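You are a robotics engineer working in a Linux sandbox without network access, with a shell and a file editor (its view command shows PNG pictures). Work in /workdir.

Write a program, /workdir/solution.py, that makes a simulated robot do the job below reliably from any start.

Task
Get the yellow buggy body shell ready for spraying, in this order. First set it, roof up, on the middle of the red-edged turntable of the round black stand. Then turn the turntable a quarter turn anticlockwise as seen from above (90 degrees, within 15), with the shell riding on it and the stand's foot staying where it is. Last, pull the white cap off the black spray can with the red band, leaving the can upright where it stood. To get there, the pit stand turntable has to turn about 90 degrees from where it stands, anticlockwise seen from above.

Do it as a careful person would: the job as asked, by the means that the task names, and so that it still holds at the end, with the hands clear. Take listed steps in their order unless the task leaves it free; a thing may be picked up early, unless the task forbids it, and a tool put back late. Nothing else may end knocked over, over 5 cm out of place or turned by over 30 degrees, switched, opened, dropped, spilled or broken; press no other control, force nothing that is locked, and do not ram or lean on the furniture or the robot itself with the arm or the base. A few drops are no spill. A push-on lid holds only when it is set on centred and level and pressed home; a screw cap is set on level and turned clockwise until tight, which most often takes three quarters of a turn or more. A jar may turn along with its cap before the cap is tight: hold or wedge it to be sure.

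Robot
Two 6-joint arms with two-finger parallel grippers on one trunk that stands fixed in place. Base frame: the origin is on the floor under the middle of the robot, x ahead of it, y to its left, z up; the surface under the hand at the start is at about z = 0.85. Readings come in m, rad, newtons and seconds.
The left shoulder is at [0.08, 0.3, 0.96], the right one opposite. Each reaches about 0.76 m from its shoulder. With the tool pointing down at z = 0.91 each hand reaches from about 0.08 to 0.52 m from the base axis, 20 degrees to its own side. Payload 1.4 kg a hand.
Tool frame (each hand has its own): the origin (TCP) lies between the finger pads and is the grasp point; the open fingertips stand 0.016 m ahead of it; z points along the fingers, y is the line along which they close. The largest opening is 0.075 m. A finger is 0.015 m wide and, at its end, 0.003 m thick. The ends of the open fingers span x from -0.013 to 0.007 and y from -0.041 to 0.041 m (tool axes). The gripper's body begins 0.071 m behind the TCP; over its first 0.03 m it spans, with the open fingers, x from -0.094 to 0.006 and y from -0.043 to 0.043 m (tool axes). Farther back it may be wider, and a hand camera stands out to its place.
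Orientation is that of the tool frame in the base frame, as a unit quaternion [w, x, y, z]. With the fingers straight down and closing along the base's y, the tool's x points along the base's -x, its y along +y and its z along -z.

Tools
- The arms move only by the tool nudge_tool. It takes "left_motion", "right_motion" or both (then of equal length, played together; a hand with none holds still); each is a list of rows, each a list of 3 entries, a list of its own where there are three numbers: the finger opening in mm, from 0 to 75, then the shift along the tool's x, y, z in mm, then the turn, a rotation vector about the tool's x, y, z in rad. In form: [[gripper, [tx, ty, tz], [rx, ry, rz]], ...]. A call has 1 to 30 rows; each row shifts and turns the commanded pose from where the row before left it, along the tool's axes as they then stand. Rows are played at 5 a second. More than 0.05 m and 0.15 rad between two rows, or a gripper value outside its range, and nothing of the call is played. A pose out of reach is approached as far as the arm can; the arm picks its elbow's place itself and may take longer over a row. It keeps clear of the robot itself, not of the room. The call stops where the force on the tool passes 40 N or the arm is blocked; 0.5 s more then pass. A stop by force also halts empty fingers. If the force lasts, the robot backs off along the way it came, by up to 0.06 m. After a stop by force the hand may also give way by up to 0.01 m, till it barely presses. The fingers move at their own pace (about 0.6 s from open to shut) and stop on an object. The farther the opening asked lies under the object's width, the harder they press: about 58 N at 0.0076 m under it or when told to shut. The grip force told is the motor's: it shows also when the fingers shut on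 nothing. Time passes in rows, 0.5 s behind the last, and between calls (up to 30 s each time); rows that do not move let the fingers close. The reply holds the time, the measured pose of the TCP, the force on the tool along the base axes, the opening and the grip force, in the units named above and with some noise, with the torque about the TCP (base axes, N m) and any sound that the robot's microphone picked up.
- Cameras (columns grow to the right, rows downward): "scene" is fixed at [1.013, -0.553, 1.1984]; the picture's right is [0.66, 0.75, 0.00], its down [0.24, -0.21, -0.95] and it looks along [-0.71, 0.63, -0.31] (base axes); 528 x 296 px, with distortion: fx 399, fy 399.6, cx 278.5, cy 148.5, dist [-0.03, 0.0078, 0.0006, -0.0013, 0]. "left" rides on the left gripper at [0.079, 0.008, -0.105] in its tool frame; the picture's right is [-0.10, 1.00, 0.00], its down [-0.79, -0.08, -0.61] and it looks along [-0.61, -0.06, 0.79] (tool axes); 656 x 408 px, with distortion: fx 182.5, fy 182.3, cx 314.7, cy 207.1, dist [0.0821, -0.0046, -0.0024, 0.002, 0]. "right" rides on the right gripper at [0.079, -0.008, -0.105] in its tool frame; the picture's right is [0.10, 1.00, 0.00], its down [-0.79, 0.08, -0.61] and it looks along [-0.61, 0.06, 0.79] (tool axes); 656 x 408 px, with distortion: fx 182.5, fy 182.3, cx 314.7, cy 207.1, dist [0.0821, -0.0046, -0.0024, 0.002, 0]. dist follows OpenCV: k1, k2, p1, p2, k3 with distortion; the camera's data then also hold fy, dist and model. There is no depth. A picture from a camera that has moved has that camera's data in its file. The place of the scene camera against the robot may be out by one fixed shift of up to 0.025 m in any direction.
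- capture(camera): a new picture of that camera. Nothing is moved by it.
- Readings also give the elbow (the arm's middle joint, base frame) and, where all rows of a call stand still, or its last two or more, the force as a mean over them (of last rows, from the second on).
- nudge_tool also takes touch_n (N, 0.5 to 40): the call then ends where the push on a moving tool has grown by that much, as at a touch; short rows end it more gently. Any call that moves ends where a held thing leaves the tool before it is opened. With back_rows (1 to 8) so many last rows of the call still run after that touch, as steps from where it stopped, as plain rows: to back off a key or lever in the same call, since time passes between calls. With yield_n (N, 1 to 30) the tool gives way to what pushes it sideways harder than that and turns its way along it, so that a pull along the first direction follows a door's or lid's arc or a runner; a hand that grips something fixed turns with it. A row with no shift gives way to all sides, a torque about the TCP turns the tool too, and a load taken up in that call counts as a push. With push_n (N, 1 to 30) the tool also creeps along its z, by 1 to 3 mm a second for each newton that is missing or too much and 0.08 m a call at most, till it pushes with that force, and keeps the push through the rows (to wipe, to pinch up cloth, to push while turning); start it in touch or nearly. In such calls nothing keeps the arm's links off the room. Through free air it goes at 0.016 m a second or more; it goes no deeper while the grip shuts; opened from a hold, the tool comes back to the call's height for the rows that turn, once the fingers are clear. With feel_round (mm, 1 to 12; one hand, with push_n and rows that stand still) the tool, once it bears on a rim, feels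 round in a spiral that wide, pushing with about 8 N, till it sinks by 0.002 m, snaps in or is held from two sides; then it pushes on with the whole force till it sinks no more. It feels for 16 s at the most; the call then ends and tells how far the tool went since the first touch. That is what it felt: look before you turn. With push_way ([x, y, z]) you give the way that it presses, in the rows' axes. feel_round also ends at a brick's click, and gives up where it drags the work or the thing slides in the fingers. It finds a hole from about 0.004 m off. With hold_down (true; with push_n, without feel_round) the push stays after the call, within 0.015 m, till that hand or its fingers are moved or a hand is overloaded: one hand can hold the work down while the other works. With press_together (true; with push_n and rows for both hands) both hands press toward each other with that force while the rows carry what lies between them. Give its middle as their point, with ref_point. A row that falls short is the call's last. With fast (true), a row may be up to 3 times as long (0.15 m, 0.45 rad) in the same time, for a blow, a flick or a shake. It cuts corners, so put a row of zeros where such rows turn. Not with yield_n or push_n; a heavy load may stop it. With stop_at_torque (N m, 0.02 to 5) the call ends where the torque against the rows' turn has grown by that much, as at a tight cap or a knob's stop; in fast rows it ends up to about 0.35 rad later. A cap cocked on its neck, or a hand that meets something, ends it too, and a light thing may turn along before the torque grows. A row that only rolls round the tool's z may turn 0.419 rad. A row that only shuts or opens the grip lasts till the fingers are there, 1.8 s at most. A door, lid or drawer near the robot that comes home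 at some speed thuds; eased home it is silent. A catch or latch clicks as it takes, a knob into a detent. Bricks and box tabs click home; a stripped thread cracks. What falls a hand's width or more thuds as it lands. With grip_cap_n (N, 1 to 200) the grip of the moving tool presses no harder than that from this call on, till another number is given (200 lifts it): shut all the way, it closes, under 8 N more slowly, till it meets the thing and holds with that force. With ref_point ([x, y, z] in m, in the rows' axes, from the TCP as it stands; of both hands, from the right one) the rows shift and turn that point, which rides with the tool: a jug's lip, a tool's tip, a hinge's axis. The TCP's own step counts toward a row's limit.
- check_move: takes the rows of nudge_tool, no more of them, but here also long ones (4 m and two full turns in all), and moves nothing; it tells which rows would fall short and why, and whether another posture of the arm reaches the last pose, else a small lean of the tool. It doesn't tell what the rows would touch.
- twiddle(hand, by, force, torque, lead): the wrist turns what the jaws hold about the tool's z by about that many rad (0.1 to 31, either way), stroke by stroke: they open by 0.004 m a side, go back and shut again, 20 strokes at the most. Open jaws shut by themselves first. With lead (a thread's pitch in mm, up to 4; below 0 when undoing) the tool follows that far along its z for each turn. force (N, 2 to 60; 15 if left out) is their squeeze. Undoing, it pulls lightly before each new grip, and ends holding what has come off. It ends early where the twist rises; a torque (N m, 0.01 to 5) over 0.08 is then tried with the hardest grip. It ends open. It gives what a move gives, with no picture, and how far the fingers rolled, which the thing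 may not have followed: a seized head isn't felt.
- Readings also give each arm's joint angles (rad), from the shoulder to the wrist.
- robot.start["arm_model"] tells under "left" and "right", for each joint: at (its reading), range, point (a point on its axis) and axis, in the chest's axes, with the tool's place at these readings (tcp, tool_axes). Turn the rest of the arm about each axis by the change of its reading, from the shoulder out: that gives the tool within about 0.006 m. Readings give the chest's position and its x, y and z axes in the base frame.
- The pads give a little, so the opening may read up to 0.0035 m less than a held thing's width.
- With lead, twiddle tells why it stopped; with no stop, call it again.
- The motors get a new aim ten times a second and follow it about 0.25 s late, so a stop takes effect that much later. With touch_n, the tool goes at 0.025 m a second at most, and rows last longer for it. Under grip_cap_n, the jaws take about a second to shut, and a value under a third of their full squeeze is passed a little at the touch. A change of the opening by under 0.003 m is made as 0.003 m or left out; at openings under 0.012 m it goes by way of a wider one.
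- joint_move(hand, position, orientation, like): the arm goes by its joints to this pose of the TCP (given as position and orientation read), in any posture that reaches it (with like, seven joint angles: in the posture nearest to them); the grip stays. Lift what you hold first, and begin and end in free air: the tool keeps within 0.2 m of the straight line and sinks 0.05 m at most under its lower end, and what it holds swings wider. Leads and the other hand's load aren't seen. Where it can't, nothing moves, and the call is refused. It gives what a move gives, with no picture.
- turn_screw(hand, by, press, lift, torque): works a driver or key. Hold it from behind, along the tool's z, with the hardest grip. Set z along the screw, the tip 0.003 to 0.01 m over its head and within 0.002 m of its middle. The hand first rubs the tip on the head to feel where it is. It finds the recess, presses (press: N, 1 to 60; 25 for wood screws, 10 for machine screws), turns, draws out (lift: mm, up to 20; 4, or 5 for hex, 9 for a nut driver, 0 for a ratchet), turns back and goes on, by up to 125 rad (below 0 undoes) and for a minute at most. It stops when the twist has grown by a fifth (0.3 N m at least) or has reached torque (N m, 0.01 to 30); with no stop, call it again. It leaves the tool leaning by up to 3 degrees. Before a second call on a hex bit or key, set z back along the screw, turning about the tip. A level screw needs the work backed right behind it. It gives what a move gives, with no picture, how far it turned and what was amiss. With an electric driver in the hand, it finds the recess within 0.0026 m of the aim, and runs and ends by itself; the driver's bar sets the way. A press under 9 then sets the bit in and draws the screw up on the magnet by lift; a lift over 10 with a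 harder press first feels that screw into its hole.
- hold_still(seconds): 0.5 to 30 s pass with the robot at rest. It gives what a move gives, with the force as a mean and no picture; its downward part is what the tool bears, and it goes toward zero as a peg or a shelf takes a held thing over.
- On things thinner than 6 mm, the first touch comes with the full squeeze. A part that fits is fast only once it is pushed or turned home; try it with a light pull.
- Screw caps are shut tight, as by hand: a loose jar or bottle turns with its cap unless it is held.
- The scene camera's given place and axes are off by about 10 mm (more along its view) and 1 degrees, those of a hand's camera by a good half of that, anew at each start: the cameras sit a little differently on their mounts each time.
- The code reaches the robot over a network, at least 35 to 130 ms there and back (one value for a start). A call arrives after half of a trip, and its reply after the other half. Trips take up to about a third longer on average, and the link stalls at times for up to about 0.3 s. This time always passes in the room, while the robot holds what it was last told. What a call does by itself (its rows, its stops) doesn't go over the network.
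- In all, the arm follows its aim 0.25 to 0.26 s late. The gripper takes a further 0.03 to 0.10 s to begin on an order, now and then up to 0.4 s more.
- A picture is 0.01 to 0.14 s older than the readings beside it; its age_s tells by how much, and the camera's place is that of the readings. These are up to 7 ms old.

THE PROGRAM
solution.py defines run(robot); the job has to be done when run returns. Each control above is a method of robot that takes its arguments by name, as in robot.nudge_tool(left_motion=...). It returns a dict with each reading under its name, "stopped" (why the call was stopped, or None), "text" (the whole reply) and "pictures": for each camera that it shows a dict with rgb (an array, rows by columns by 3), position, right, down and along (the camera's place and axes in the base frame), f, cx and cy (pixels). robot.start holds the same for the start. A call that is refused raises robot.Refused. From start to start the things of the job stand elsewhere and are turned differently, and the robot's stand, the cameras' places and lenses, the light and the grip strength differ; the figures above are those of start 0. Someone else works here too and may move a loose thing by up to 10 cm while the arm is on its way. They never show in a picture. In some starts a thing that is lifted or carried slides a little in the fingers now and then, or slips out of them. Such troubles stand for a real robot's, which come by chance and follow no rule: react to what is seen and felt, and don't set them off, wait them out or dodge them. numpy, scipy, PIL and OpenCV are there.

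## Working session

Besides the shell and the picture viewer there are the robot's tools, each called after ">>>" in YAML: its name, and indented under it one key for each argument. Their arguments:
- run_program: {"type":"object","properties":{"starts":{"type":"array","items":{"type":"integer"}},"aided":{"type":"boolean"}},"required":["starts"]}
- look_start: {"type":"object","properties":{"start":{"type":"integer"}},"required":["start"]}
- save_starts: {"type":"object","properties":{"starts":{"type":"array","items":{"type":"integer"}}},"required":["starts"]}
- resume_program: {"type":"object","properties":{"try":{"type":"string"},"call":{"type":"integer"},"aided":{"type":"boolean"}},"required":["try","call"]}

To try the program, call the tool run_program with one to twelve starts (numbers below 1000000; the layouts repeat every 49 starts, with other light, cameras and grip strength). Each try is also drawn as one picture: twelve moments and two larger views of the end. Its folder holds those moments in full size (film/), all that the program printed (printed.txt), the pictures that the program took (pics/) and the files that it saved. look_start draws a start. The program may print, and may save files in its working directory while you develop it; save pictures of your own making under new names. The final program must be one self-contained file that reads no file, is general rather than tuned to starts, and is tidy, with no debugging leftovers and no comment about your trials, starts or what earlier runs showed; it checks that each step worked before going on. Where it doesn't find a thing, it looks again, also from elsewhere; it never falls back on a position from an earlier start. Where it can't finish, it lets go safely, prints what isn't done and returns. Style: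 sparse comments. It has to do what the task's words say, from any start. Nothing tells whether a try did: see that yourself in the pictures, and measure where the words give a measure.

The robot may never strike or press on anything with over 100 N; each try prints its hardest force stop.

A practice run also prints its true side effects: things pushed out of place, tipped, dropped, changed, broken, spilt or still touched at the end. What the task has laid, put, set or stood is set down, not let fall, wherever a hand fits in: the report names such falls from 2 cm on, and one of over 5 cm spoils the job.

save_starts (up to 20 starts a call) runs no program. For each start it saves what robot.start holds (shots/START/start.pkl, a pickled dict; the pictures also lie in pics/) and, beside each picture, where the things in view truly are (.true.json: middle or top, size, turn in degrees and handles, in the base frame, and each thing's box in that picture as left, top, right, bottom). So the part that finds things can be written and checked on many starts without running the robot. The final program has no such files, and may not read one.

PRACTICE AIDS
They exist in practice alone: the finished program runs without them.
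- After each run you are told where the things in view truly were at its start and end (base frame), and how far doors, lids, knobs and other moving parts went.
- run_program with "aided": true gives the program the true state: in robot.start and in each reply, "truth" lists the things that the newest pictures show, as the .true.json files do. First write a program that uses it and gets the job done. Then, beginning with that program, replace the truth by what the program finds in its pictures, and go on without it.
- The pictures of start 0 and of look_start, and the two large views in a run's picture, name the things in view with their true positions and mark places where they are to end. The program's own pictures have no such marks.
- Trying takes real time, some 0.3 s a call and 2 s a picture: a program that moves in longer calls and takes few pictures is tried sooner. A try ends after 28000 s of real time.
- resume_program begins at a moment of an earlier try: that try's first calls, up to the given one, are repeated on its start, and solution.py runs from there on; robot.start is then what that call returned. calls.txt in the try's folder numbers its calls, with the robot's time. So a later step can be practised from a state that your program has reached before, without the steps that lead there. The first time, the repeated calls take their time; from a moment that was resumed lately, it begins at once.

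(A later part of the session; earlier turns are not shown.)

```bash
cd /workdir; cat dev/arm.py dev/bench.py dev/dbg.py
```

```text
class Failed(Exception):
    pass


def read_pose(reply, side):
    w, x, y, z = reply[side + "_orientation"]
    return frame(Rotation.from_quat([x, y, z, w]).as_matrix(), reply[side + "_position"])


def between(A, B, u):
    return frame(A[:3, :3] @ rot(u * rotvec(A[:3, :3].T @ B[:3, :3])), A[:3, 3] + u * (B[:3, 3] - A[:3, 3]))


def apart(A, B):
    return np.linalg.norm(A[:3, 3] - B[:3, 3]), np.linalg.norm(rotvec(A[:3, :3].T @ B[:3, :3]))


def spaced(A, B, step, turn):
    d, a = apart(A, B)
    n = max(1, int(np.ceil(max(d / step, a / turn) - 1e-6)))
    return [between(A, B, i / n) for i in range(1, n + 1)]


def aim(p, tilt, heading):
    """Tool pose at p, leaning outward from straight down by tilt toward heading."""
    s, c = np.sin(tilt), np.cos(tilt)
    return frame(rotz(heading) @ np.array([[-c, 0, s], [0, 1, 0], [-s, 0, -c]]), p)


def tilt_of(T):
    return np.arccos(-T[2, 2])


def heading_of(T):
    return np.arctan2(-T[0, 1], T[1, 1])


def backed(T, distance):
    return shifted(T, -distance * T[:3, 2])


def raised(T, height):
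    return shifted(T, height * UP)


class Arm:
    """One arm. Its poses are true ones: the readings, put right by what its camera last saw of the mat."""

    def __init__(self, robot, side, latest):
        self.robot, self.side, self.latest, self.other = robot, side, latest, None
        start = robot.start
        self.kin = Kinematics(start["arm_model"][side], frame(np.array(start["chest axes"]).T, start["chest position"]))
        self.command = self.reading()
        self.grip = min(75.0, 1000 * self.opening() + 1)
        self.turn_error, self.shift_error = np.eye(3), np.zeros(3)
        self.lens = View(start["pictures"][side])
        self.given_mount = inv(self.reading()) @ self.lens.pose
        self.shots = []
        self.sight(self.lens)

    def reading(self):
        return read_pose(self.latest, self.side)

    def opening(self):
        return self.latest[self.side + "_opening"]

    def force(self):
        return np.array(self.latest[self.side + "_force"])

    def pose(self):
        T = self.reading()
        return frame(self.turn_error @ T[:3, :3], T[:3, 3] + self.shift_error)

    def as_read(self, T):
        return frame(self.turn_error.T @ T[:3, :3], T[:3, 3] - self.shift_error)

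    def as_true(self, T):
        return frame(self.turn_error @ T[:3, :3], T[:3, 3] + self.shift_error)

    def room(self, T):
        return self.kin.solve(self.as_read(T))[1]

    def outward(self, p):
        return np.arctan2(*(p - self.kin.base)[1::-1])

    def balls(self, T, opening):
        return np.vstack([hand_balls(T, opening), arm_balls(self.kin.links(self.kin.solve(self.as_read(T))[0])[0] + self.shift_error)])

    def hidden(self, opening):
        return cv2.dilate(paint(self.lens, hand_parts(opening), self.mount), np.ones((7, 7)))

    def sight(self, view, calibrate=True):
        if calibrate and len(self.shots) < 6:
            self.shots.append((view, self.opening()))
            self.mount = fit_mount(self.shots, self.given_mount)[0]
        camera, area = level(view, self.pose() @ self.mount)
        if area > 0.02:
            T, R = camera @ inv(self.mount), self.reading()
            self.turn_error, self.shift_error[2] = T[:3, :3] @ R[:3, :3].T, T[2, 3] - R[2, 3]
        return Sight(view, self.pose() @ self.mount, self.hidden(self.opening()), area > 0.02)

    def look(self, calibrate=False):
        return self.sight(View(self.robot.capture(camera=self.side)["pictures"][self.side]), calibrate)

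    def send(self, commands, step=0.02, turn=0.08, rest=0, **options):
        """Moves the commanded pose through these poses; gives the reason if the arm was stopped."""
        poses = [self.command]
        for T in commands:
            poses += spaced(poses[-1], T, step, turn)
        steps = [inv(A) @ B for A, B in zip(poses, poses[1:])] + [np.eye(4)] * rest
        rows = [[float(self.grip), (1000 * D[:3, 3]).tolist(), rotvec(D[:3, :3]).tolist()] for D in steps]
        self.command = poses[-1]
        for i in range(0, len(rows), 30):
            self.latest.update(self.robot.nudge_tool(**{self.side + "_motion": rows[i:i + 30]}, **options))
            if self.latest["stopped"]:
                self.command, self.other.command = self.reading(), self.other.reading()
                break
        return self.latest["stopped"]

    def go(self, *path, **options):
        return self.send([self.as_read(T) for T in path], **options)

    def push_on(self, *path, **options):
        """Like go, but keeps the lead that the command has over the hand, as soft joints need."""
        R = self.reading()
        lead_p, lead_R = self.command[:3, 3] - R[:3, 3], self.command[:3, :3] @ R[:3, :3].T
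        return self.send([frame(lead_R @ G[:3, :3], G[:3, 3] + lead_p) for G in map(self.as_read, path)], **options)

    def settle(self, T, within=0.0015, tries=4):
        for _ in range(tries):
            d, a = apart(self.pose(), T)
            if d < within and a < 0.02 or self.push_on(T, step=0.008):
                break
        return apart(self.pose(), T)[0]

    def fingers(self, width, rest=2, **options):
        self.grip = width
        self.send([], rest=rest, **options)
        return self.opening()
WALL_SPACE = 0.21
CAP_HEIGHT = CAP_Z[1] - CAP_Z[0]
WING_POINTS = np.array(list(product(np.linspace(-0.1035, -0.073, 5), np.linspace(-0.049, 0.049, 15), (0.027, 0.035, 0.043))))
SHELL_TREE = cKDTree(np.vstack([SKIN.reshape(-1, 3), WING_POINTS]))
OUTLINES = {
    "shell": np.vstack([SKIN[0, ::3, ::24].reshape(-1, 3), SKIN[1, ::6, 12], WING_POINTS[WING_POINTS[:, 2] != 0.035][::3], WING]),
    "stand": np.vstack([circle(FOOT_RADIUS, 0, 16)[0], rectangle(PLATE, PAD_Z, [-1, 0, 1])[0]]),
    "can": np.vstack([circle(CAN_RADIUS, z, 12)[0] for z in np.linspace(0, CAP_Z[1], 6)]),
    "cap": np.vstack([circle(CAN_RADIUS, z, 16)[0] for z in (0, CAP_HEIGHT)])}


def beyond(*overshoots):
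    """Signed distance from a solid, given how far points lie beyond each of its bounds."""
    d = np.array(overshoots)
    return np.sqrt((np.maximum(d, 0) ** 2).sum(0)) + np.minimum(d.max(0), 0)


def from_post(P, radius, top):
    return beyond(np.hypot(P[..., 0], P[..., 1]) - radius, P[..., 2] - top)


def from_plate(P):
    return beyond(abs(P[..., 0]) - PLATE[0], abs(P[..., 1]) - PLATE[1], abs(P[..., 2] - PAD_Z + 0.005) - 0.005)


def from_foot(P):
    return np.minimum(from_post(P, FOOT_RADIUS, 0.012), from_post(P, 0.022, PLATE_Z[0]))


def from_shell(P):
    d = beyond(abs(P[:, 0]) - 0.104, abs(P[:, 1]) - 0.05, abs(P[:, 2] - 0.023) - 0.023)
    near = d < 0.045
    d[near] = SHELL_TREE.query(P[near])[0]
    return d


SHAPES = {"shell": from_shell, "stand": lambda P: np.minimum(from_foot(P), from_plate(P)), "foot": from_foot,
          "can": partial(from_post, radius=CAN_RADIUS, top=CAP_Z[1]), "cap": partial(from_post, radius=CAN_RADIUS, top=CAP_HEIGHT)}


def outline(name, T):
    P = apply(T, OUTLINES[name])
    return np.column_stack([P, np.zeros(len(P))])


def ball_gap(A, B):
    return (cdist(A[:, :3], B[:, :3]) - A[:, 3:] - B[:, 3]).min()


class Bench:
    """What is known of the bench: the poses of the things on it and where its mat lies bare."""

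    def __init__(self):
        self.things, self.eyes = {}, {}
        self.x, self.y = np.arange(0.2, 0.9, CELL), np.arange(-0.75, 0.65, CELL)
        self.cells = grid(self.x, self.y)
        self.bare = np.zeros(self.cells.shape[:2], bool)
        self.left_end = 0.3

    def note(self, sight, keep=True):
        if not sight.levelled:
            return
        shown = sample(sight.hidden, sight.project(self.cells)) == 0
        bare = weave(sight.view, sight.pose, self.cells, shown, 0.006)[1] > 0.8
        bare = cv2.morphologyEx(bare.astype(np.uint8), cv2.MORPH_OPEN, np.ones((7, 7))) > 0
        self.left_end = self.y[bare.any(0)].max(initial=self.left_end)
        if keep:
            self.bare |= bare

    def footprint(self, name, margin, shadow=False):
        """Cells of the mat under a thing, with a margin; and those that it hid from the last look at it."""
        P = apply(self.things[name], OUTLINES[name])
        if shadow:
            eye = self.eyes[name]
            P = np.vstack([P, P + (P - eye) * np.minimum((P[:, 2:] - TABLE) / np.maximum(eye[2] - P[:, 2:], 1e-3), 0.4)])
        px = (P[:, 1::-1] - [self.y[0], self.x[0]]) / CELL
        mask = cv2.fillConvexPoly(np.zeros(self.bare.shape, np.uint8), cv2.convexHull(px.round().astype(np.int32)), 1)
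        return cv2.distanceTransform(1 - mask, cv2.DIST_L2, 3) * CELL <= margin

    def free_depth(self, *lifted):
        """Gives a function for how deep points lie within free mat; the places of the lifted things count as free."""
        free = self.bare.copy()
        for name in lifted:
            free |= self.footprint(name, 0.016, shadow=name == "shell")
        for name in self.things.keys() - set(lifted):
            free &= ~self.footprint(name, 0)
        free = cv2.morphologyEx(free.astype(np.uint8), cv2.MORPH_CLOSE, np.ones((3, 3)))
        depth = cv2.distanceTransform(np.pad(free[1:-1, 1:-1], 1), cv2.DIST_L2, 3) * CELL
        return lambda P: sample(depth, (P[..., 1::-1] - [self.y[0], self.x[0]]) / CELL)

    def things_gap(self, balls, **changes):
        """Least distance of the balls from the things; changes give other poses for some, or None to leave them out."""
        return min([(SHAPES[name](apply(inv(T), balls[:, :3])) - balls[:, 3]).min()
                    for name, T in {**self.things, **changes}.items() if T is not None], default=1.0)

    def gap(self, balls, **changes):
        """The same with the bench top and the wall beyond the bench's left end."""
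        bounds = np.minimum(balls[:, 2] - TABLE, self.left_end + WALL_SPACE - balls[:, 1])
        return min((bounds - balls[:, 3]).min(), self.things_gap(balls, **changes))
import pickle, time
np.set_printoptions(precision=4, suppress=True, linewidth=200)
_LOG = open('log.txt', 'w')
_SIGHTS, _TRUTH, PUSHLOG = [], {}, True
def say(*a):
    print(*a, file=_LOG); _LOG.flush()
def st(A, tag=''):
    say(tag, A.side, 't', A.latest['time_s'], 'p', A.pose()[:3, 3], 'lead', ((A.command[:3, 3] - A.reading()[:3, 3]) * 1000).round(1), 'F', A.force(), 'op', A.opening(), A.latest['stopped'] or '')
def _note_truth(r):
    for a in r.get('truth', []): _TRUTH[a['name']] = a
def _look(self, calibrate=False):
    r = self.robot.capture(camera=self.side); _note_truth(r)
    s = self.sight(View(r['pictures'][self.side]), calibrate)
    import re
    _SIGHTS.append(dict(side=self.side, pose=s.pose, levelled=s.levelled, mount=self.mount, opening=self.opening(), reading=self.reading(), truth=dict(_TRUTH), t=self.latest['time_s']))
    pickle.dump(_SIGHTS, open('sights.pkl', 'wb')); _LOG.write(f'#{len(_SIGHTS) - 1} ')
    return s
Arm.look = _look
def _tr(name):
    if name == 'shell' and 'buggy body shell' in _TRUTH:
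        t = _TRUTH['buggy body shell']; return np.array(t['centre']), t['yaw'] - 90, t['tilt']
    if name == 'stand' and 'pit stand turntable' in _TRUTH:
        t = _TRUTH['pit stand turntable']; return np.array(t['centre']), t['now'], 0
    if name == 'can' and 'red spray paint can' in _TRUTH:
        t = _TRUTH['red spray paint can']; return np.array(t['centre']), 0, t['tilt']
def dbg_spot(job, name, T):
    t = _tr(name)
    if T is None: say('  spot', name, 'MISS')
    else: say('  spot', name, T[:3, 3].round(4), round(np.degrees(yaw(T)), 1), '' if t is None else f'| err {(1000 * (T[:2, 3] - t[0][:2])).round(1)} {np.degrees(wrap(yaw(T) - np.radians(t[1]))):.1f} tilt {t[2]}')
def _aided(job): return 'truth' in job.robot.start
def dbg_held(job, tag, H):
    arm = job.right; s = job.look(arm); S = arm.pose() @ inv(H)
    F, share = fit_shell(s, S, (16, 10, 6, 4, 3), [0.008, 0.008, 0.008, 0.08, 0.08, 0.08])
    D = inv(S) @ F; t = _tr('shell')
    say('  held', tag, 'op', arm.opening(), 'share', round(share, 2), (1000 * D[:3, 3]).round(1), np.degrees(rotvec(D[:3, :3])).round(1), '' if t is None else f'| true {(1000 * (apply(inv(S), t[0]) - [0, 0, .022])).round(1)} tilt {t[2]} yaw {np.degrees(wrap(np.radians(t[1]) - yaw(S))):.1f}')
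    if tag == 'hover':
        s.hidden = s.hidden | cv2.dilate(paint(s.view, shell_parts() + [WING], inv(F) @ s.pose), np.ones((5, 5)))
        Q, counts = fit_stand(s, job.things['stand'], spans=(8, 6, 4, 3))
        say('  hover stand', (1000 * (Q - job.things['stand'])[:3, 3]).round(1), counts.tolist()); dbg_spot(job, 'stand', Q)
def dbg_offset(job):
    a, b = _tr('shell'), _tr('stand')
    if a and b: say('TRUE OFFSET', (1000 * rotz(-np.radians(a[1])) @ (b[0] - a[0]))[:2].round(1), 'rel', round((a[1] - b[1]) % 180), 'tilt', a[2])
def dbg_push(job, arm, T):
    say('  push err', (1000 * (arm.pose() - T)[:3, 3]).round(1), 'F', arm.force(), 'finger at', np.degrees(np.arctan2(*(T - job.things['stand'])[1::-1, 3])).round(1))
    if _aided(job) and PUSHLOG: _note_truth(job.robot.capture(camera='scene')); say('      plate', _tr('stand')[:2])
def dbg_can(job):
    if _aided(job):
        _note_truth(job.robot.capture(camera='scene'))
        say('  truth', [(_TRUTH[n]['centre'], _TRUTH[n]['tilt']) for n in ('red spray paint can', 'lid') if n in _TRUTH])
```

```bash
cd /workdir; cat dev/plan.py
```

```text
OPEN, HOVER = 0.075, 0.04
ASIDE = [(0.04, 0), (0.04, 0.05), (0.09, 0.02), (0.09, 0.1), (0.03, 0.16), (0.15, 0.08), (0.15, 0.2), (0.22, 0.16)]


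def leg(arm, A, B):
    """Poses from A to B: on the straight line if that is within reach, or else joint by joint."""
    path = spaced(A, B, 0.025, 0.1)
    least = min(0, arm.room(A), arm.room(B))
    if min(map(arm.room, path)) < least - 1e-6:
        a, b = (arm.kin.solve(arm.as_read(T))[0] for T in (A, B))
        path = [arm.as_true(arm.kin.tool(a + (b - a) * u)) for u in np.linspace(0, 1, 2 * len(path) + 1)[1:-1]] + [B]
    return path


def route(bench, arm, goal, load=None, space=0.025):
    """The shortest of some ways to the goal that keeps the arm and its load (name, pose in the hand) clear."""
    start, other = arm.pose(), arm.other.balls(arm.other.pose(), arm.other.opening())

    def gap(T):
        balls = arm.balls(T, arm.opening())
        if load:
            balls = np.vstack([balls, outline(load[0], T @ load[1])])
        return min(bench.gap(balls, **({load[0]: None} if load else {})), ball_gap(balls, other))

    def aside(T, up, back):
        return shifted(T, up * UP - back * rotz(arm.outward(T[:3, 3]))[:, 0])

    def length(A, B):
        return np.dot(apart(A, B), [1, 0.08])

    ends = [(T, gap(T) - 0.003) for T in (start, goal)]
    slack = lambda T: gap(T) - min(space, *(g + 0.25 * length(T, E) for E, g in ends))
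    outs, ins = ([E] + [T for T in (backed(E, 0.08), *(aside(E, *a) for a in ASIDE)) if arm.room(T) > 0.02 and slack(T) > -0.01]
                 for E in (start, goal))
    best = (-np.inf, None)
    for A, B in sorted(product(outs, ins), key=lambda v: length(start, v[0]) + length(*v) + length(v[1], goal)):
        path = leg(arm, start, A) + leg(arm, A, B) + leg(arm, B, goal)
        worst = 0
        for T in path:
            worst = min(worst, slack(T))
            if worst <= best[0]:
                break
        best = max(best, (worst, path), key=lambda t: t[0])
        if worst >= 0:
            break
    if best[0] < -0.012:
        raise Failed(f"the {arm.side} arm finds no free way")
    return best[1]


def vantages(bench, arm, names, heading=None, tilt=0.7):
    """Poses from which the hand's camera has the whole of these things in view, best first."""
    P = np.vstack([apply(bench.things[name], OUTLINES[name]) for name in names])
    centre, hidden = (P.max(0) + P.min(0)) / 2, cv2.dilate(arm.hidden(OPEN), np.ones((21, 21)))
    outward = arm.outward(centre)
    other = arm.other.balls(arm.other.pose(), OPEN)
    found = []
    for side, lean, dip in product(np.radians(range(-60, 61, 20)), (0.3, 0.5, 0.7, 0.9, 1.1), (0.2, 0.3, 0.4, 0.5)):
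        T = aim(np.zeros(3), lean, outward + side)
        for far in (0.2, 0.225, 0.25, 0.28, 0.32, 0.37, 0.43):
            V = shifted(T, centre - far * aim(centre, lean + dip, outward + side)[:3, 2] - apply(T, arm.mount[:3, 3]))
            px = arm.lens.project(P, V @ arm.mount)
            if not arm.lens.inside(px, 16).all() or sample(hidden, px).mean() > 0.03 or arm.room(V) < 0.1:
                continue
            balls, eye = arm.balls(V, OPEN), apply(V, arm.mount[:3, 3])
            lines = np.vstack([strung([*eye, 0], [*p, 0], 0.03) for p in P[::5]])
            if min(bench.gap(balls), ball_gap(balls, other)) > 0.035 and eye[2] > TABLE + 0.11:
                blocked = bench.things_gap(lines, **dict.fromkeys(names)) < 0.005
                off = abs(side if heading is None else wrap(outward + side - heading))
                found.append((far + 0.06 * off + 0.05 * abs(lean - tilt) + 0.15 * blocked, V))
                break
    return [V for _, V in sorted(found, key=lambda t: t[0])]


# The shut fingers where they cross the turntable's edge: distance ahead of the TCP and half thickness.
BLADE = np.array([[0.0125, 0.0015], [0.01, 0.002], [0.007, 0.0025], [0.004, 0.003], [0.001, 0.004], [-0.005, 0.006]])
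PUSH_Z = TABLE + 0.046


def pushing(P, corner, way, tilt, heading, slack=0.0):
    """Pose of the shut hand that touches the turntable P by a corner, so as to turn it this way round."""
    long_side = corner[0] * corner[1] * way < 0
    a = np.arctan2(corner[1], corner[0]) + yaw(P) - way * np.radians(np.arange(0, 45, 0.5))
    ahead = rotz(heading)[:, 0]
    tcp = P[:3, 3] * [1, 1, 0] + UP * PUSH_Z - BLADE[0, 0] * ahead
    tcp = tcp + ((0.058 if long_side else 0.0605) + slack) * np.column_stack([np.cos(a), np.sin(a), 0 * a])
    free = (from_plate(apply(inv(P), tcp[:, None] + BLADE[:, :1] * ahead)) - BLADE[:, 1]).min(1) >= min(slack, 0.007) - 0.0005
    return aim(tcp[free.argmax()], tilt, heading) if free.any() else None


def plan_push(bench, arm, P, S, angle, short_side=4.0):
    """Cost and poses of the best push that turns the turntable P, with the shell S on it, by this angle."""
    way, riding = np.sign(angle), inv(P) @ S
    stages = [P @ frame(rotz(a)) for a in np.linspace(0, angle, int(abs(angle) / 0.27) + 2)]
    headings = arm.outward(P[:3, 3]) + np.radians(np.arange(-75, 76, 15))
    swerve = abs(headings[:, None] - headings)
    swerve = np.where(swerve < 0.3, 0.3 * swerve, np.inf)
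    best = (np.inf, None)
    for corner, tilt in product(product([-PLATE[0], PLATE[0]], [-PLATE[1], PLATE[1]]), (0.75, 0.9, 1.05)):
        handicap = 0 if corner[0] * corner[1] * way < 0 else short_side
        if from_shell(apply(inv(riding), [[*corner, PAD_Z]]))[0] < 0.007 or handicap >= best[0]:
            continue

        def price(T, Q, reach=0.02):
            if T is None or arm.room(T) < reach:
                return np.inf
            gap = bench.gap(arm.balls(T, 0), stand=None, foot=Q, shell=Q @ riding)
            return np.exp(2 - gap / 0.004) + 0.1 / (1 + 10 * arm.room(T)) if gap > 0.002 else np.inf

        entry = [pushing(P, corner, way, tilt, h, 0.01) for h in headings]
        total = np.array([price(T, P) + (0 if T is None else price(raised(T, HOVER), P, 0)) for T in entry])
        total += handicap + 40 * max(tilt - 0.85, 0) ** 2
        paths = [[T] for T in entry]
        for k, Q in enumerate(stages):
            turning = total + (swerve if k else np.where(swerve == 0, 0, np.inf))
            total, before = turning.min(1), turning.argmin(1)
            poses = [pushing(Q, corner, way, tilt, h) if t < best[0] else None for h, t in zip(headings, total)]
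            total = total + [price(T, Q) for T in poses]
            paths = [paths[i] + [T] for i, T in zip(before, poses)]
        leave = [pushing(Q, corner, way, tilt, h, 0.01) if t < best[0] else None for h, t in zip(headings, total)]
        total = total + [price(T, Q) + (0 if T is None else price(raised(T, HOVER), Q, 0)) for T in leave]
        if total.min() < best[0]:
            best = (total.min(), paths[total.argmin()] + [leave[total.argmin()]])
    return best


GRIP_PLACE, BALANCE = -0.012, 0.007


def shell_hold(tilt, heading):
    return aim([GRIP_PLACE, 0, 0.044 + 0.04 * max(tilt - 0.95, 0)], tilt, heading)


def margin(bench, arm, path, **changes):
    """The less of the open hand's clearance and of its reach to spare, along these poses."""
    room = min(map(arm.room, path))
    return room if room < 0 else min(0.1 * room, *(bench.gap(arm.balls(T, OPEN), **changes) for T in path))


def descent(G, height=HOVER):
    return [raised(G, height), raised(G, height / 2), G]


def shell_holds(bench, arm, S, skew=0.0):
    """The holds by the cabin that the hand can take on the shell where it lies."""
    holds = [shell_hold(tilt, end + skew) for tilt in np.arange(0.2, 1.11, 0.1) for end in (0, np.pi)]
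    return [H for H in holds if margin(bench, arm, descent(S @ H), shell=None if skew else S) > 0.004]


def sweep(S, P, angle):
    """Where the shell S passes while the turntable P turns by this angle, and a little more."""
    turns = np.linspace(-0.1 * np.sign(angle), angle + 0.12 * np.sign(angle), 24)
    return np.vstack([outline("shell", P @ frame(rotz(a)) @ inv(P) @ S) for a in turns])


def resting_places(bench, arm, P, angle):
    """Poses for the shell on the turntable P from which it can be turned by this angle, each with a cost.

    The hollow shell stands on its rim and is heavy at the tail, so it has to lie across the pad and a little forward.
    """
    places = []
    for a in np.radians(np.add.outer([0, 180], np.arange(40, 141, 10)).ravel()):
        S = P @ lying([0, 0, a], PAD_Z) @ frame(p=[BALANCE, 0, 0])
        gap = bench.things_gap(sweep(S, P, angle), shell=None, stand=None)
        if gap > 0.008:
            slant = 10 * max(abs(np.cos(a)) - 0.3, 0) ** 2
            places.append((slant + np.exp(3 - gap / 0.004) + plan_push(bench, arm, P, S, angle, np.inf)[0], S))
    return [(cost, S) for cost, S in places if np.isfinite(cost)]


def plan_carry(bench, arm, S, places):
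    """The hold on the shell and its pose on the turntable, or None if no one hold serves for both places."""
    best = (np.inf, None)
    for H, (cost, D) in product(shell_holds(bench, arm, S), places):
        cost += 3 * (tilt_of(H) - 0.7) ** 2 + 0.2 * abs(wrap(yaw(D) - yaw(S)))
        if cost < best[0]:
            spare = margin(bench, arm, descent(D @ H), shell=D)
            cost += 0.15 / min(arm.room(S @ H), arm.room(D @ H)) + np.exp(2 - spare / 0.003) if spare > 0.004 else np.inf
            best = min(best, (cost, (H, D)), key=lambda t: t[0])
    return best[1]


def plan_drag(bench, arm, S, places):
    """Hand poses that pinch the shell, askew if need be, and slide it over bare mat to where it can be carried from."""
    depth, pivot = bench.free_depth("shell"), frame(p=[GRIP_PLACE, 0, 0])
    moves = sorted(product(np.arange(-0.1, 0.03, 0.02), np.arange(-0.06, 0.07, 0.02), np.radians(range(-90, 91, 15))),
                   key=lambda m: np.hypot(m[0], m[1]) + 0.03 * abs(m[2]))
    is_free = lambda path: all(depth(apply(T, OUTLINES["shell"])).min() > 0.004 for T in path)
    plans = []
    for skew in sorted(np.radians(range(-40, 41, 10)), key=abs):
        A = S @ pivot @ frame(rotz(skew)) @ inv(pivot)
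        holds = [inv(A) @ S @ H for H in shell_holds(bench, arm, S, skew)]
        if not holds or not is_free(spaced(S, A, 0.01, 0.1)):
            continue
        for dx, dy, turn in moves:
            M = lying([A[0, 3] + dx, A[1, 3] + dy, yaw(A) + turn], TABLE)
            if abs(np.sin(yaw(M) - arm.outward(M[:3, 3]))) > 0.72 or not is_free([M]):
                continue
            via = shifted(A, [dx, dy, 0])
            path = spaced(A, via, 0.015, 0.15) + spaced(via, M, 0.015, 0.15)
            if is_free(path) and plan_carry(bench, arm, M, places):
                spare = lambda H: margin(bench, arm, [T @ H for T in path] + descent(M @ H), shell=None)
                H = max(holds, key=spare)
                if spare(H) > 0.004:
                    plans.append((np.hypot(dx, dy) + 0.03 * abs(turn) + 0.2 * abs(skew), [T @ H for T in (A, via, M)]))
                    break
        if len(plans) > 2:
            break
    return min(plans, key=lambda t: t[0])[1] if plans else None


BODY_HOLD, CAP_HOLD, STANDOFF = 0.112, 0.181, 0.08


def approach(G):
    return [backed(G, STANDOFF), backed(G, STANDOFF / 2), G]


def can_holds(bench, arm, C, *others):
    """Level holds on the can's body that also serve at its other places, each with its margin."""
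    holds = [backed(aim(UP * BODY_HOLD, 1.55, arm.outward(C[:3, 3]) + a), 0.003) for a in np.radians(range(-80, 31, 8))]
    spare = [min(margin(bench, arm, approach(T @ H) + [raised(T @ H, 0.02)], can=None) for T in (C, *others)) for H in holds]
    return [(m, H) for m, H in zip(spare, holds) if m > 0.006]


def plan_uncap(bench, left, right, C, home, steepest=1.5):
    """Holds on the can at C, on its body for the left hand and on its cap for the right; or None."""
    if right.room(aim(C[:3, 3] + UP * CAP_HOLD, steepest, right.outward(C[:3, 3]))) < 0.1:
        return None
    bodies = [(m, G, left.balls(C @ G, OPEN)) for m, G in can_holds(bench, left, C, home)]
    best = (np.inf, None)
    for tilt, a in product(np.arange(0.9, steepest + 0.01, 0.1), np.radians(range(-30, 61, 10))):
        H = aim(UP * CAP_HOLD, tilt, right.outward(C[:3, 3]) + a)
        path = approach(C @ H) + [raised(C @ H, 0.04)]
        spare = margin(bench, right, path, can=None)
        if spare > 0.006:
            balls = np.vstack([right.balls(T, OPEN) for T in path[1:3]])
            for m, G, holder in bodies:
                gap = ball_gap(balls, holder)
                cost = 4 * max(tilt - 1, 0) ** 2 + sum(np.exp(1 - g / 0.008) for g in (gap, spare, m))
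                best = min(best, (cost if gap > 0.004 else np.inf, (G, H)), key=lambda t: t[0])
    return best[1]


def can_shifts(bench, C):
    """Places near the can, nearest first, that it can be moved to over bare mat."""
    depth = bench.free_depth("can")
    steps = np.arange(-0.135, 0.136, 0.015)
    for d in sorted(product(steps, steps, [0]), key=np.linalg.norm)[1:]:
        M = shifted(C, d)
        path = spaced(C, M, 0.01, 1)
        if all(depth(T[None, :3, 3])[0] > CAN_RADIUS + 0.004 for T in path) and bench.things_gap(outline("can", M), can=None) > 0.03:
            yield M


CAP_DOWN_TILT = 0.95


def plan_cap_place(bench, arm, height):
    """The hand's pose that sets the cap, held at this height over its rim, on the nearest roomy patch of mat."""
    spots = bench.cells[::8, ::8].reshape(-1, 3)
    free, front = bench.free_depth(), bench.x[bench.bare.any(1)].min(initial=1)
    depth = free(spots)
    cost = np.linalg.norm((spots - arm.pose()[:3, 3])[:, :2], axis=1) - 6 * np.minimum(depth, 0.075)
    for i in np.argsort(cost):
        if depth[i] > CAN_RADIUS + 0.012:
            for a in (0, -0.35, 0.35, -0.7, 0.7):
                T = aim(spots[i] + UP * height, CAP_DOWN_TILT, arm.outward(spots[i]) + a)
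                behind = T[:3, 3] - np.outer(np.arange(0.04, 0.17, 0.02), unit(T[:3, 2] * [1, 1, 0]))
                on_mat = behind[behind[:, 0] > front + 0.03]
                if (free(on_mat) > 0.02).all() and min(map(arm.room, descent(T, 0.07))) > 0.1 and \
                        min(bench.things_gap(arm.balls(U, OPEN)) for U in descent(T, 0.07)) > 0.03:
                    return T
    raise Failed("no free place for the cap")
```

```bash
cd /workdir; cat dev/job.py
```

```text
QUARTER, COAST = np.pi / 2, np.radians(4)
SHELL_GRIP, CAN_GRIP, CAP_GRIP, CAN_WEIGHT = 14, 40, 25, 3.0
LOOKOUTS = [(0.3, 0.25), (0.42, 0.0), (0.42, 0.55), (0.3, -0.3), (0.47, 0.85)]


class Job:
    def __init__(self, robot):
        latest = dict(robot.start)
        self.robot, self.bench = robot, Bench()
        self.left, self.right = Arm(robot, "left", latest), Arm(robot, "right", latest)
        self.left.other, self.right.other = self.right, self.left
        self.things = self.bench.things
        self.loads = {}
        self.start_yaw = self.can_home = None
        self.cap_off = False

    # Moving and looking

    def check(self, stopped):
        if stopped:
            raise Failed(f"a move was stopped: {stopped}")

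    def travel(self, arm, goal):
        load = self.loads.get(arm.side)
        path = route(self.bench, arm, goal, load and load[:2])
        self.check(arm.go(*path, step=0.03, turn=0.12))

    def lookout(self, arm, reach, inward):
        """A pose above everything on the bench, from which the hand's camera looks over it."""
        heading = inward * -np.sign(arm.kin.base[1])
        return aim(arm.kin.base * [1, 1, 0] + reach * rotz(heading)[:, 0] + UP * (TABLE + 0.26), 0.65, heading)

    def park(self, arm):
        self.travel(arm, self.lookout(arm, 0.27, -0.2))

    def look(self, arm, calibrate=False):
        sight = arm.look(calibrate)
        self.bench.note(sight, keep=arm is self.right)
        say('look', arm.side, 'lev', sight.levelled, 'err', np.degrees(rotvec(arm.turn_error)).round(1), (arm.shift_error * 1000).round(1))
        return sight

    def on_stand(self):
        return "shell" in self.things and self.things["shell"][2, 3] > TABLE + PAD_Z / 2

    def spot(self, sight, name):
        """Finds a thing in a picture and notes its pose."""
        if name == "shell":
            T = self.spot_shell(sight)
        else:
            T = find_can(sight) if name == "can" else find_stand(sight)
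        dbg_spot(self, name, T)
        if T is not None:
            self.things[name], self.bench.eyes[name] = lying([*T[:2, 3], yaw(T)], T[2, 3] if name == "shell" else TABLE), sight.pose[:3, 3]
        return T is not None

    def spot_shell(self, sight):
        levels = [TABLE + PAD_Z, TABLE][::1 if self.on_stand() else -1]
        for z in levels:
            S = find_shell(sight, z)
            if S is not None and (z == TABLE or "stand" in self.things and across(S, self.things["stand"]) < 0.07):
                return lying([*S[:2, 3], yaw(S)], z)
        return None

    def search(self, name):
        """Looks over the bench from one high place after another until the thing is seen."""
        for place, arm in product(LOOKOUTS, [self.right, self.left][::-1 if name == "can" else 1]):
            self.travel(arm, self.lookout(arm, *place))
            found = self.spot(self.look(arm, calibrate=True), name)
            if place != LOOKOUTS[0]:
                self.park(arm)
            if found:
                return
        raise Failed(f"the {name} was not found")

    def locate(self, arm, name, heading=None, tilt=0.7):
        """Measures a thing from near by; gives the picture that did it."""
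        tried = []
        for _ in range(8):
            if name not in self.things or len(tried) == 3:
                self.search(name)
                tried = []
            before = self.things[name]
            names = ("shell", "stand") if name == "shell" and self.on_stand() else (name,)
            views = [V for V in vantages(self.bench, arm, names, heading, tilt) if all(apart(V, U)[0] > 0.07 for U in tried)]
            if not views:
                break
            self.travel(arm, views[0])
            sight = self.look(arm, calibrate=True)
            if not self.spot(sight, name) or not sight.levelled:
                tried.append(views[0])
            elif across(before, self.things[name]) < 0.04 and sight.shows(sight.project(outline(name, self.things[name])[:, :3])).mean() > 0.9:
                return sight
        raise Failed(f"the {name} could not be measured")

    def survey(self):
        for arm in (self.left, self.right):
            T = arm.pose()
            high = self.lookout(arm, 0.25, arm.outward(T[:3, 3]) * -np.sign(arm.kin.base[1]))
            self.check(arm.go(raised(T, 0.03), *leg(arm, raised(T, 0.03), high), step=0.03, turn=0.12))
        for arm, names in ((self.left, ["can"]), (self.right, ["can", "stand", "shell"])):
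            self.travel(arm, self.lookout(arm, *LOOKOUTS[0]))
            sight = self.look(arm, calibrate=True)
            for name in names:
                self.spot(sight, name)
        self.park(self.left)
        for name in names:
            if name not in self.things:
                self.search(name)
        self.locate(self.right, "can", tilt=0.9)

    # The shell

    def measure_load(self, arm):
        """Measures the shell and, if it lies on the turntable, the stand in what the shell leaves bare of it."""
        before = self.things["shell"] if self.on_stand() else None
        sight = self.locate(arm, "shell")
        if not self.on_stand():
            return False
        S, P = self.things["shell"], self.things["stand"]
        if before is not None:
            P = P @ frame(rotz(yaw(S) - yaw(before)))
        sight.hidden = sight.hidden | cv2.dilate(paint(sight.view, shell_parts() + [WING], inv(S) @ sight.pose), np.ones((5, 5)))
        F, counts = fit_stand(sight, P, spans=(8, 6, 4, 3))
        dbg_spot(self, 'stand', F); say('counts', counts.tolist(), 'dyaw', np.degrees(wrap(yaw(F) - yaw(P))).round(1))
        if counts[1, 0] >= 6:
            turned = counts[0, 0] >= 6 and abs(wrap(yaw(F) - yaw(P))) > 0.08
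            P = lying([*F[:2, 3], yaw(F if turned else P)], TABLE)
        self.things["stand"] = P
        return True

    def set_shell(self):
        arm, bench = self.right, self.bench
        for _ in range(6):
            if not self.on_stand():
                self.measure_stand()
            if self.measure_load(arm):
                say('OFFSET', (1000 * (inv(self.things["shell"]) @ self.things["stand"])[:2, 3]).round(1)); dbg_offset(self)
                if across(self.things["shell"] @ frame(p=[-0.004, 0, 0]), self.things["stand"]) < 0.009:
                    return
            carry, drag = self.plan_shell()
            if carry:
                self.carry_shell(*carry)
            elif drag:
                self.drag_shell(drag)
            else:
                self.clear_can()
        raise Failed("the shell could not be set on the middle of the turntable")

    def measure_stand(self):
        self.locate(self.right, "stand")
        self.start_yaw = yaw(self.things["stand"])

    def plan_shell(self):
        """A plan to carry the shell to the turntable, or else one to slide it to where it can be carried from."""
        bench, S, P = self.bench, self.things["shell"], self.things["stand"]
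        for pusher in (self.right, self.left):
            places = resting_places(bench, pusher, P, QUARTER)
            carry = plan_carry(bench, self.right, S, places)
            drag = None if carry or not places or self.on_stand() else plan_drag(bench, self.right, S, places)
            if carry or drag:
                break
        say('plan', pusher.side, len(places), carry and (np.degrees([tilt_of(carry[0]), yaw(carry[1])]).round()), drag and 'drag')
        return carry, drag

    def pinch_shell(self, G):
        """Comes down on the cabin and shuts the hand; gives the hand's pose in the shell's frame."""
        arm, S = self.right, self.things["shell"]
        H = inv(S) @ G
        self.travel(arm, raised(G, HOVER))
        sight = self.look(arm)
        F, share = fit_shell(sight, S, (14, 9, 6, 4, 3))
        along, aside = (inv(S) @ F)[:2, 3]
        dbg_spot(self, 'shell', F); say('pregrasp share', round(share, 2), 'shift', (1000 * (inv(S) @ F)[:3, 3]).round(1))
        if share < 0.4 or abs(along) > 0.02 or abs(aside) > 0.012:
            raise Failed("the shell is no longer where it was seen")
        S = self.things["shell"] = S @ frame(p=[0, aside, 0])
        arm.settle(raised(S @ H, HOVER * 0.8), within=0.002, tries=2)
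        self.check(arm.push_on(raised(S @ H, 0.006), step=0.008))
        arm.settle(S @ H)
        width = arm.fingers(0, rest=6, grip_cap_n=SHELL_GRIP)
        st(arm, 'pinched')
        if not 0.03 < width < 0.06:
            raise Failed("the fingers missed the cabin")
        H = inv(S) @ arm.pose()
        return aim(H[:3, 3] * [1, 0, 1], tilt_of(H), np.pi * round(heading_of(H) / np.pi))

    def release_shell(self):
        arm = self.right
        self.things["shell"] = arm.pose() @ self.loads.pop("right")[1]
        arm.fingers(75)
        self.check(arm.push_on(raised(arm.pose(), HOVER), step=0.01))

    def drag_shell(self, path):
        arm = self.right
        H = self.pinch_shell(path[0])
        self.loads["right"] = ("shell", inv(H), None)
        offset = arm.pose()[:3, 3] - path[0][:3, 3]
        self.check(arm.push_on(*(shifted(T, offset + 0.003 * UP) for T in path[1:]), step=0.008, turn=0.05))
        arm.settle(shifted(path[-1], offset), within=0.003, tries=2)
        self.release_shell()

    def carry_shell(self, H, D):
        arm = self.right
        H = self.pinch_shell(self.things["shell"] @ H)
        G = arm.pose()
        self.loads["right"] = ("shell", inv(H), G)
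        dbg_held(self, 'pinched', H)
        top = raised(G, TABLE + PAD_Z + 0.025 + H[2, 3] - G[2, 3])
        inward = -rotz(arm.outward(G[:3, 3]))[:, 0]
        top = next((T for T in (shifted(top, d * inward) for d in (0, 0.015, 0.03, 0.05)) if arm.room(T) > 0.02), top)
        self.check(arm.push_on(raised(G, 0.02), top, step=0.012))
        dbg_held(self, 'lifted', H)
        self.travel(arm, raised(D @ H, 0.025))
        dbg_held(self, 'hover', H)
        if arm.opening() < 0.025:
            raise Failed("the shell slipped out")
        arm.settle(raised(D @ H, 0.015), tries=2)
        arm.settle(raised(D @ H, 0.007), within=0.001)
        say('above', (1000 * (arm.pose() - D @ H)[:3, 3]).round(1))
        self.check(arm.push_on(raised(D @ H, -0.002), step=0.003))
        say('down1', (1000 * (arm.pose() - D @ H)[:3, 3]).round(1))
        arm.settle(raised(D @ H, -0.002), within=0.002, tries=1)
        say('down2', (1000 * (arm.pose() - D @ H)[:3, 3]).round(1))
        self.release_shell()

    # The turntable

    def turn_plate(self):
        for _ in range(5):
            rest = QUARTER - wrap(yaw(self.things["stand"]) - self.start_yaw)
            say('REST', np.degrees(rest).round(1))
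            if np.radians(-11) < rest < np.radians(8):
                return
            plan = lambda arm: plan_push(self.bench, arm, self.things["stand"], self.things["shell"], rest - np.sign(rest) * COAST)[1]
            arm, path = self.right, plan(self.right)
            if path is None and plan(self.left):
                self.park(self.right)
                self.measure_load(self.left)
                arm, path = self.left, plan(self.left)
            if path is None:
                break
            self.push_plate(arm, path)
            if not self.measure_load(self.right):
                raise Failed("the shell came off the turntable")
        if abs(rest) > np.radians(12):
            raise Failed(f"the turntable is {np.degrees(rest):.0f} degrees short of its quarter turn")

    def push_plate(self, arm, path):
        say('push', arm.side, np.degrees([tilt_of(path[0])] + [heading_of(T) for T in path]).round())
        self.travel(arm, raised(path[0], HOVER + 0.01) if arm.room(raised(path[0], HOVER + 0.01)) > 0 else raised(path[0], HOVER))
        self.look(arm)
        arm.fingers(0, grip_cap_n=200)
        arm.settle(raised(path[0], 0.03), within=0.002, tries=2)
        self.check(arm.push_on(raised(path[0], 0.004), step=0.008))
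        arm.settle(path[0], tries=2)
        for T in path[1:-1]:
            self.check(arm.push_on(T, step=0.004, turn=0.06))
            arm.settle(T, tries=1)
            dbg_push(self, arm, T)
        arm.settle(path[-2], tries=2)
        S, P = self.things["shell"], self.things["stand"]
        turn = frame(rotz(wrap(np.arctan2(*(path[-2] - P)[1::-1, 3]) - np.arctan2(*(path[1] - P)[1::-1, 3]))))
        self.things["shell"], self.things["stand"] = P @ turn @ inv(P) @ S, P @ turn
        self.check(arm.push_on(path[-1], step=0.005))
        arm.settle(path[-1], within=0.003, tries=1)
        self.check(arm.push_on(raised(path[-1], HOVER), step=0.01))
        self.travel(arm, raised(backed(path[-1], 0.07), 0.05))
        arm.fingers(75)
        if arm is self.left:
            self.park(arm)

    # The can

    def face_can(self, arm, H):
        """Brings the open hand before the can, to where it sees it between its fingers; gives the hold's pose."""
        C = self.things["can"]
        self.travel(arm, backed(C @ H, STANDOFF))
        for _ in range(3):
            arm.settle(backed(C @ H, STANDOFF), within=0.002, tries=2)
            F, sure = fit_can(self.look(arm), C, 0.02, (14, 9, 6, 4, 3))
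            before, C = C, frame(p=apply(F, UP * H[2, 3]) * [1, 1, 0] + UP * TABLE)
            dbg_spot(self, 'can', C); say('track', sure, (1000 * (C - before)[:2, 3]).round(1), 'lean', np.degrees(F[:2, 2]).round(1))
            if not sure or across(C, self.things["can"]) > 0.02:
                raise Failed("the can is no longer where it was seen")
            if across(C, before) < 0.004:
                break
        return C @ H

    def take(self, arm, G, force):
        arm.settle(backed(G, 0.05), within=0.002, tries=2)
        for distance in (0.03, 0.012, 0):
            self.check(arm.push_on(backed(G, distance), step=0.006))
        arm.settle(G, tries=2)
        width = arm.fingers(0, rest=4, grip_cap_n=force)
        st(arm, 'took')
        if not 0.058 < width < 0.071:
            raise Failed("the fingers missed the can")

    def take_can(self, H):
        arm = self.left
        G = self.face_can(arm, H)
        self.take(arm, G, CAN_GRIP)
        arm.shift_error[:2] += (self.things["can"] @ H - G)[:2, 3]
        self.loads["left"] = ("can", inv(arm.pose()) @ self.things["can"], None)

    def move_can(self, M):
        """Lifts the held can a little and stands it at M."""
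        arm, G = self.left, self.left.pose()
        goal = shifted(G, (M - self.things["can"])[:3, 3])
        self.check(arm.send([arm.kin.bearing(arm.as_read(raised(G, 0.012)), UP * CAN_WEIGHT)], step=0.006))
        arm.settle(raised(G, 0.012), within=0.003, tries=3)
        st(arm, 'can up'); dbg_can(self)
        self.check(arm.push_on(raised(goal, 0.012), step=0.006))
        arm.settle(raised(goal, 0.008), within=0.002, tries=2)
        st(arm, 'can over'); dbg_can(self)
        self.things["can"] = M
        self.check(arm.go(goal, step=0.004))
        arm.settle(raised(goal, -0.001), tries=2)
        st(arm, 'can down'); dbg_can(self)

    def release_can(self):
        arm = self.left
        self.loads.pop("left")
        arm.fingers(75)
        G = arm.pose()
        for distance in (0.02, 0.045, STANDOFF):
            self.check(arm.push_on(backed(G, distance), step=0.008))
        dbg_can(self)

    def locate_can_left(self):
        """Measures the can with the left hand, and makes that hand's places agree with the right one's there."""
        C = self.things["can"]
        self.locate(self.left, "can", self.left.outward(C[:3, 3]) - 0.9, 0.9)
        if across(C, self.things["can"]) < 0.035:
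            self.left.shift_error[:2] += (C - self.things["can"])[:2, 3]
            self.things["can"] = C
        else:
            self.can_home = None
            raise Failed("the can is no longer where it was seen")

    def shift_can(self, M):
        C = self.things["can"]
        self.park(self.right)
        self.locate_can_left()
        holds = can_holds(self.bench, self.left, C, M)
        if not holds:
            raise Failed("the left hand cannot take the can")
        H = min(holds, key=lambda t: abs(wrap(heading_of(t[1]) - self.left.outward(C[:3, 3]) + 0.6)) - 20 * t[0])[1]
        self.take_can(H)
        if self.can_home is None:
            self.can_home = self.things["can"]
        self.move_can(shifted(self.things["can"], (M - C)[:3, 3]))
        self.release_can()
        self.park(self.left)
        self.locate(self.right, "can", tilt=0.9)

    def clear_can(self):
        """Stands the can aside, out of the way of the turning shell and of the hand that turns it."""
        bench, arm, P = self.bench, self.right, self.things["stand"]
        C = self.things.pop("can")
        places = resting_places(bench, arm, P, QUARTER)
        carry = plan_carry(bench, arm, self.things["shell"], places)
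        D = carry[1] if carry else min(places, key=lambda t: t[0] + abs(np.sin(yaw(t[1]) - 0.8)), default=(0, None))[1]
        path = [] if D is None else plan_push(bench, arm, P, D, QUARTER)[1]
        self.things["can"] = C
        if path:
            needed = np.vstack([sweep(D, P, QUARTER)] + [arm.balls(T, 0) for T in path])
            for M in can_shifts(bench, C):
                if bench.things_gap(needed, can=M, shell=None, stand=None) > 0.02 and can_holds(bench, self.left, C, M):
                    return self.shift_can(M)
        raise Failed("the hand finds no way to set the shell on the turntable")

    def pull_cap(self):
        bench, left, right = self.bench, self.left, self.right
        self.locate(right, "can", right.outward(self.things["can"][:3, 3]) + 0.3, 0.9)
        home = self.things["can"] if self.can_home is None else self.can_home
        holds = plan_uncap(bench, left, right, self.things["can"], home)
        if holds is None:
            M = next((M for M in can_shifts(bench, self.things["can"]) if plan_uncap(bench, left, right, M, home, 1.3)), None)
            if M is None:
                raise Failed("the hands cannot both reach the can")
            say('SHIFT', (M - self.things["can"])[:2, 3])
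            self.shift_can(M)
            holds = plan_uncap(bench, left, right, self.things["can"], self.can_home)
            if holds is None:
                raise Failed("the hands cannot both reach the can")
        self.locate_can_left()
        say('holds', np.degrees([heading_of(holds[0]), heading_of(holds[1]), tilt_of(holds[1])]).round())
        H = self.face_can(right, holds[1])
        self.take_can(holds[0])
        self.take(right, H, CAP_GRIP)
        H = right.pose()
        self.pop_cap()
        height = H[2, 3] - TABLE - CAP_Z[0]
        self.loads["right"] = ("cap", inv(H) @ frame(p=H[:3, 3] - UP * height), None)
        self.check(right.go(raised(H, 0.05), backed(raised(H, 0.05), STANDOFF), step=0.012))
        st(right, 'cap up')
        self.put_cap(tilt_of(H), height)
        if self.can_home is not None:
            self.move_can(self.can_home)
        self.release_can()

    def pop_cap(self):
        """The left hand bears the can down while the right one pulls the cap and rocks it."""
        left, right = self.left, self.right
        L, R, rest = left.reading(), right.reading(), left.command
        axis = rotz(heading_of(R))[:, 0]
        for force in (5, 10, 13):
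            self.check(left.send([left.kin.bearing(L, -UP * force)], step=0.01, rest=2))
        st(left, 'press')
        for force, rock in ((5, 0), (5, 0.08), (5, -0.08), (7, 0.14), (7, -0.14), (9, 0.2), (9, -0.2)):
            B = right.kin.bearing(R, UP * force)
            stopped = right.send([frame(rot(axis * rock) @ B[:3, :3], B[:3, 3])], step=0.01, turn=0.04, rest=2)
            st(right, f'pull {force} {rock} {"pop" in right.latest["text"]}')
            self.cap_off = right.reading()[2, 3] - R[2, 3] > 0.015 + left.reading()[2, 3] - L[2, 3] and right.opening() > 0.05
            if stopped or self.cap_off:
                break
        if not self.cap_off:
            right.send([R], step=0.01)
        left.send([rest], step=0.01)
        dbg_can(self)
        if not self.cap_off:
            raise Failed("the cap did not come off")

    def put_cap(self, tilt, height):
        """Sets the cap down rim first; where the hand has to lean less than it did, the cap swings level in a light grip."""
        arm = self.right
        T = plan_cap_place(self.bench, arm, height)
        ahead = rotz(heading_of(T))[:, 0]
        rim = T[:3, 3] + CAN_RADIUS * ahead - UP * height
        arc = [frame(T[:3, :3], rim + rot(a * np.cross(UP, ahead)) @ (T[:3, 3] - rim)) for a in np.linspace(tilt - tilt_of(T), 0, 4)]
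        self.travel(arm, raised(arc[0], 0.035))
        self.look(arm); dbg_can(self)
        arm.settle(raised(arc[0], 0.015), within=0.003, tries=2)
        self.check(arm.push_on(raised(arc[0], 0.002), step=0.005))
        arm.fingers(0, grip_cap_n=4); dbg_can(self)
        arm.push_on(*arc[1:], step=0.003)
        arm.settle(raised(T, -0.002), tries=2)
        st(arm, 'cap down'); dbg_can(self)
        self.loads.pop("right")
        self.things["cap"] = frame(p=T[:3, 3] - UP * height)
        arm.fingers(75)
        self.check(arm.push_on(raised(arm.pose(), 0.06), step=0.01))
        dbg_can(self)

    # The whole

    def let_go(self):
        """Sets down what the hands hold and draws them back."""
        for arm in (self.right, self.left):
            name, _, home = self.loads.get(arm.side, (None,) * 3)
            if home is not None and arm.opening() > 0.02:
                arm.go(*route(self.bench, arm, raised(home, 0.03), self.loads[arm.side][:2]), raised(home, 0.004), step=0.01)
                arm.settle(home, tries=2)
            self.loads.pop(arm.side, None)
            arm.fingers(75)

    def attempt(self, step, tries=4):
        for left in reversed(range(tries)):
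            try:
                return step()
            except Failed as trouble:
                say('TROUBLE', trouble); print('TROUBLE', trouble)
                self.let_go()
                if not left:
                    raise


def run(robot):
    job = Job(robot)
    steps = [("the bench is not surveyed", job.survey), ("the shell is not set on the turntable", job.set_shell),
             ("the turntable is not turned", job.turn_plate), ("the cap is not off the can", job.pull_cap)]
    try:
        while steps:
            say('=====', steps[0][0], job.right.latest['time_s'])
            job.attempt(steps[0][1])
            steps.pop(0)
    except (Failed, robot.Refused) as trouble:
        print(f"Not finished ({trouble}): " + "; ".join(text for text, _ in steps))
    for arm in (job.left, job.right):
        try:
            job.park(arm)
        except (Failed, robot.Refused) as trouble:
            print(f"The {arm.side} hand is not drawn back: {trouble}")
```

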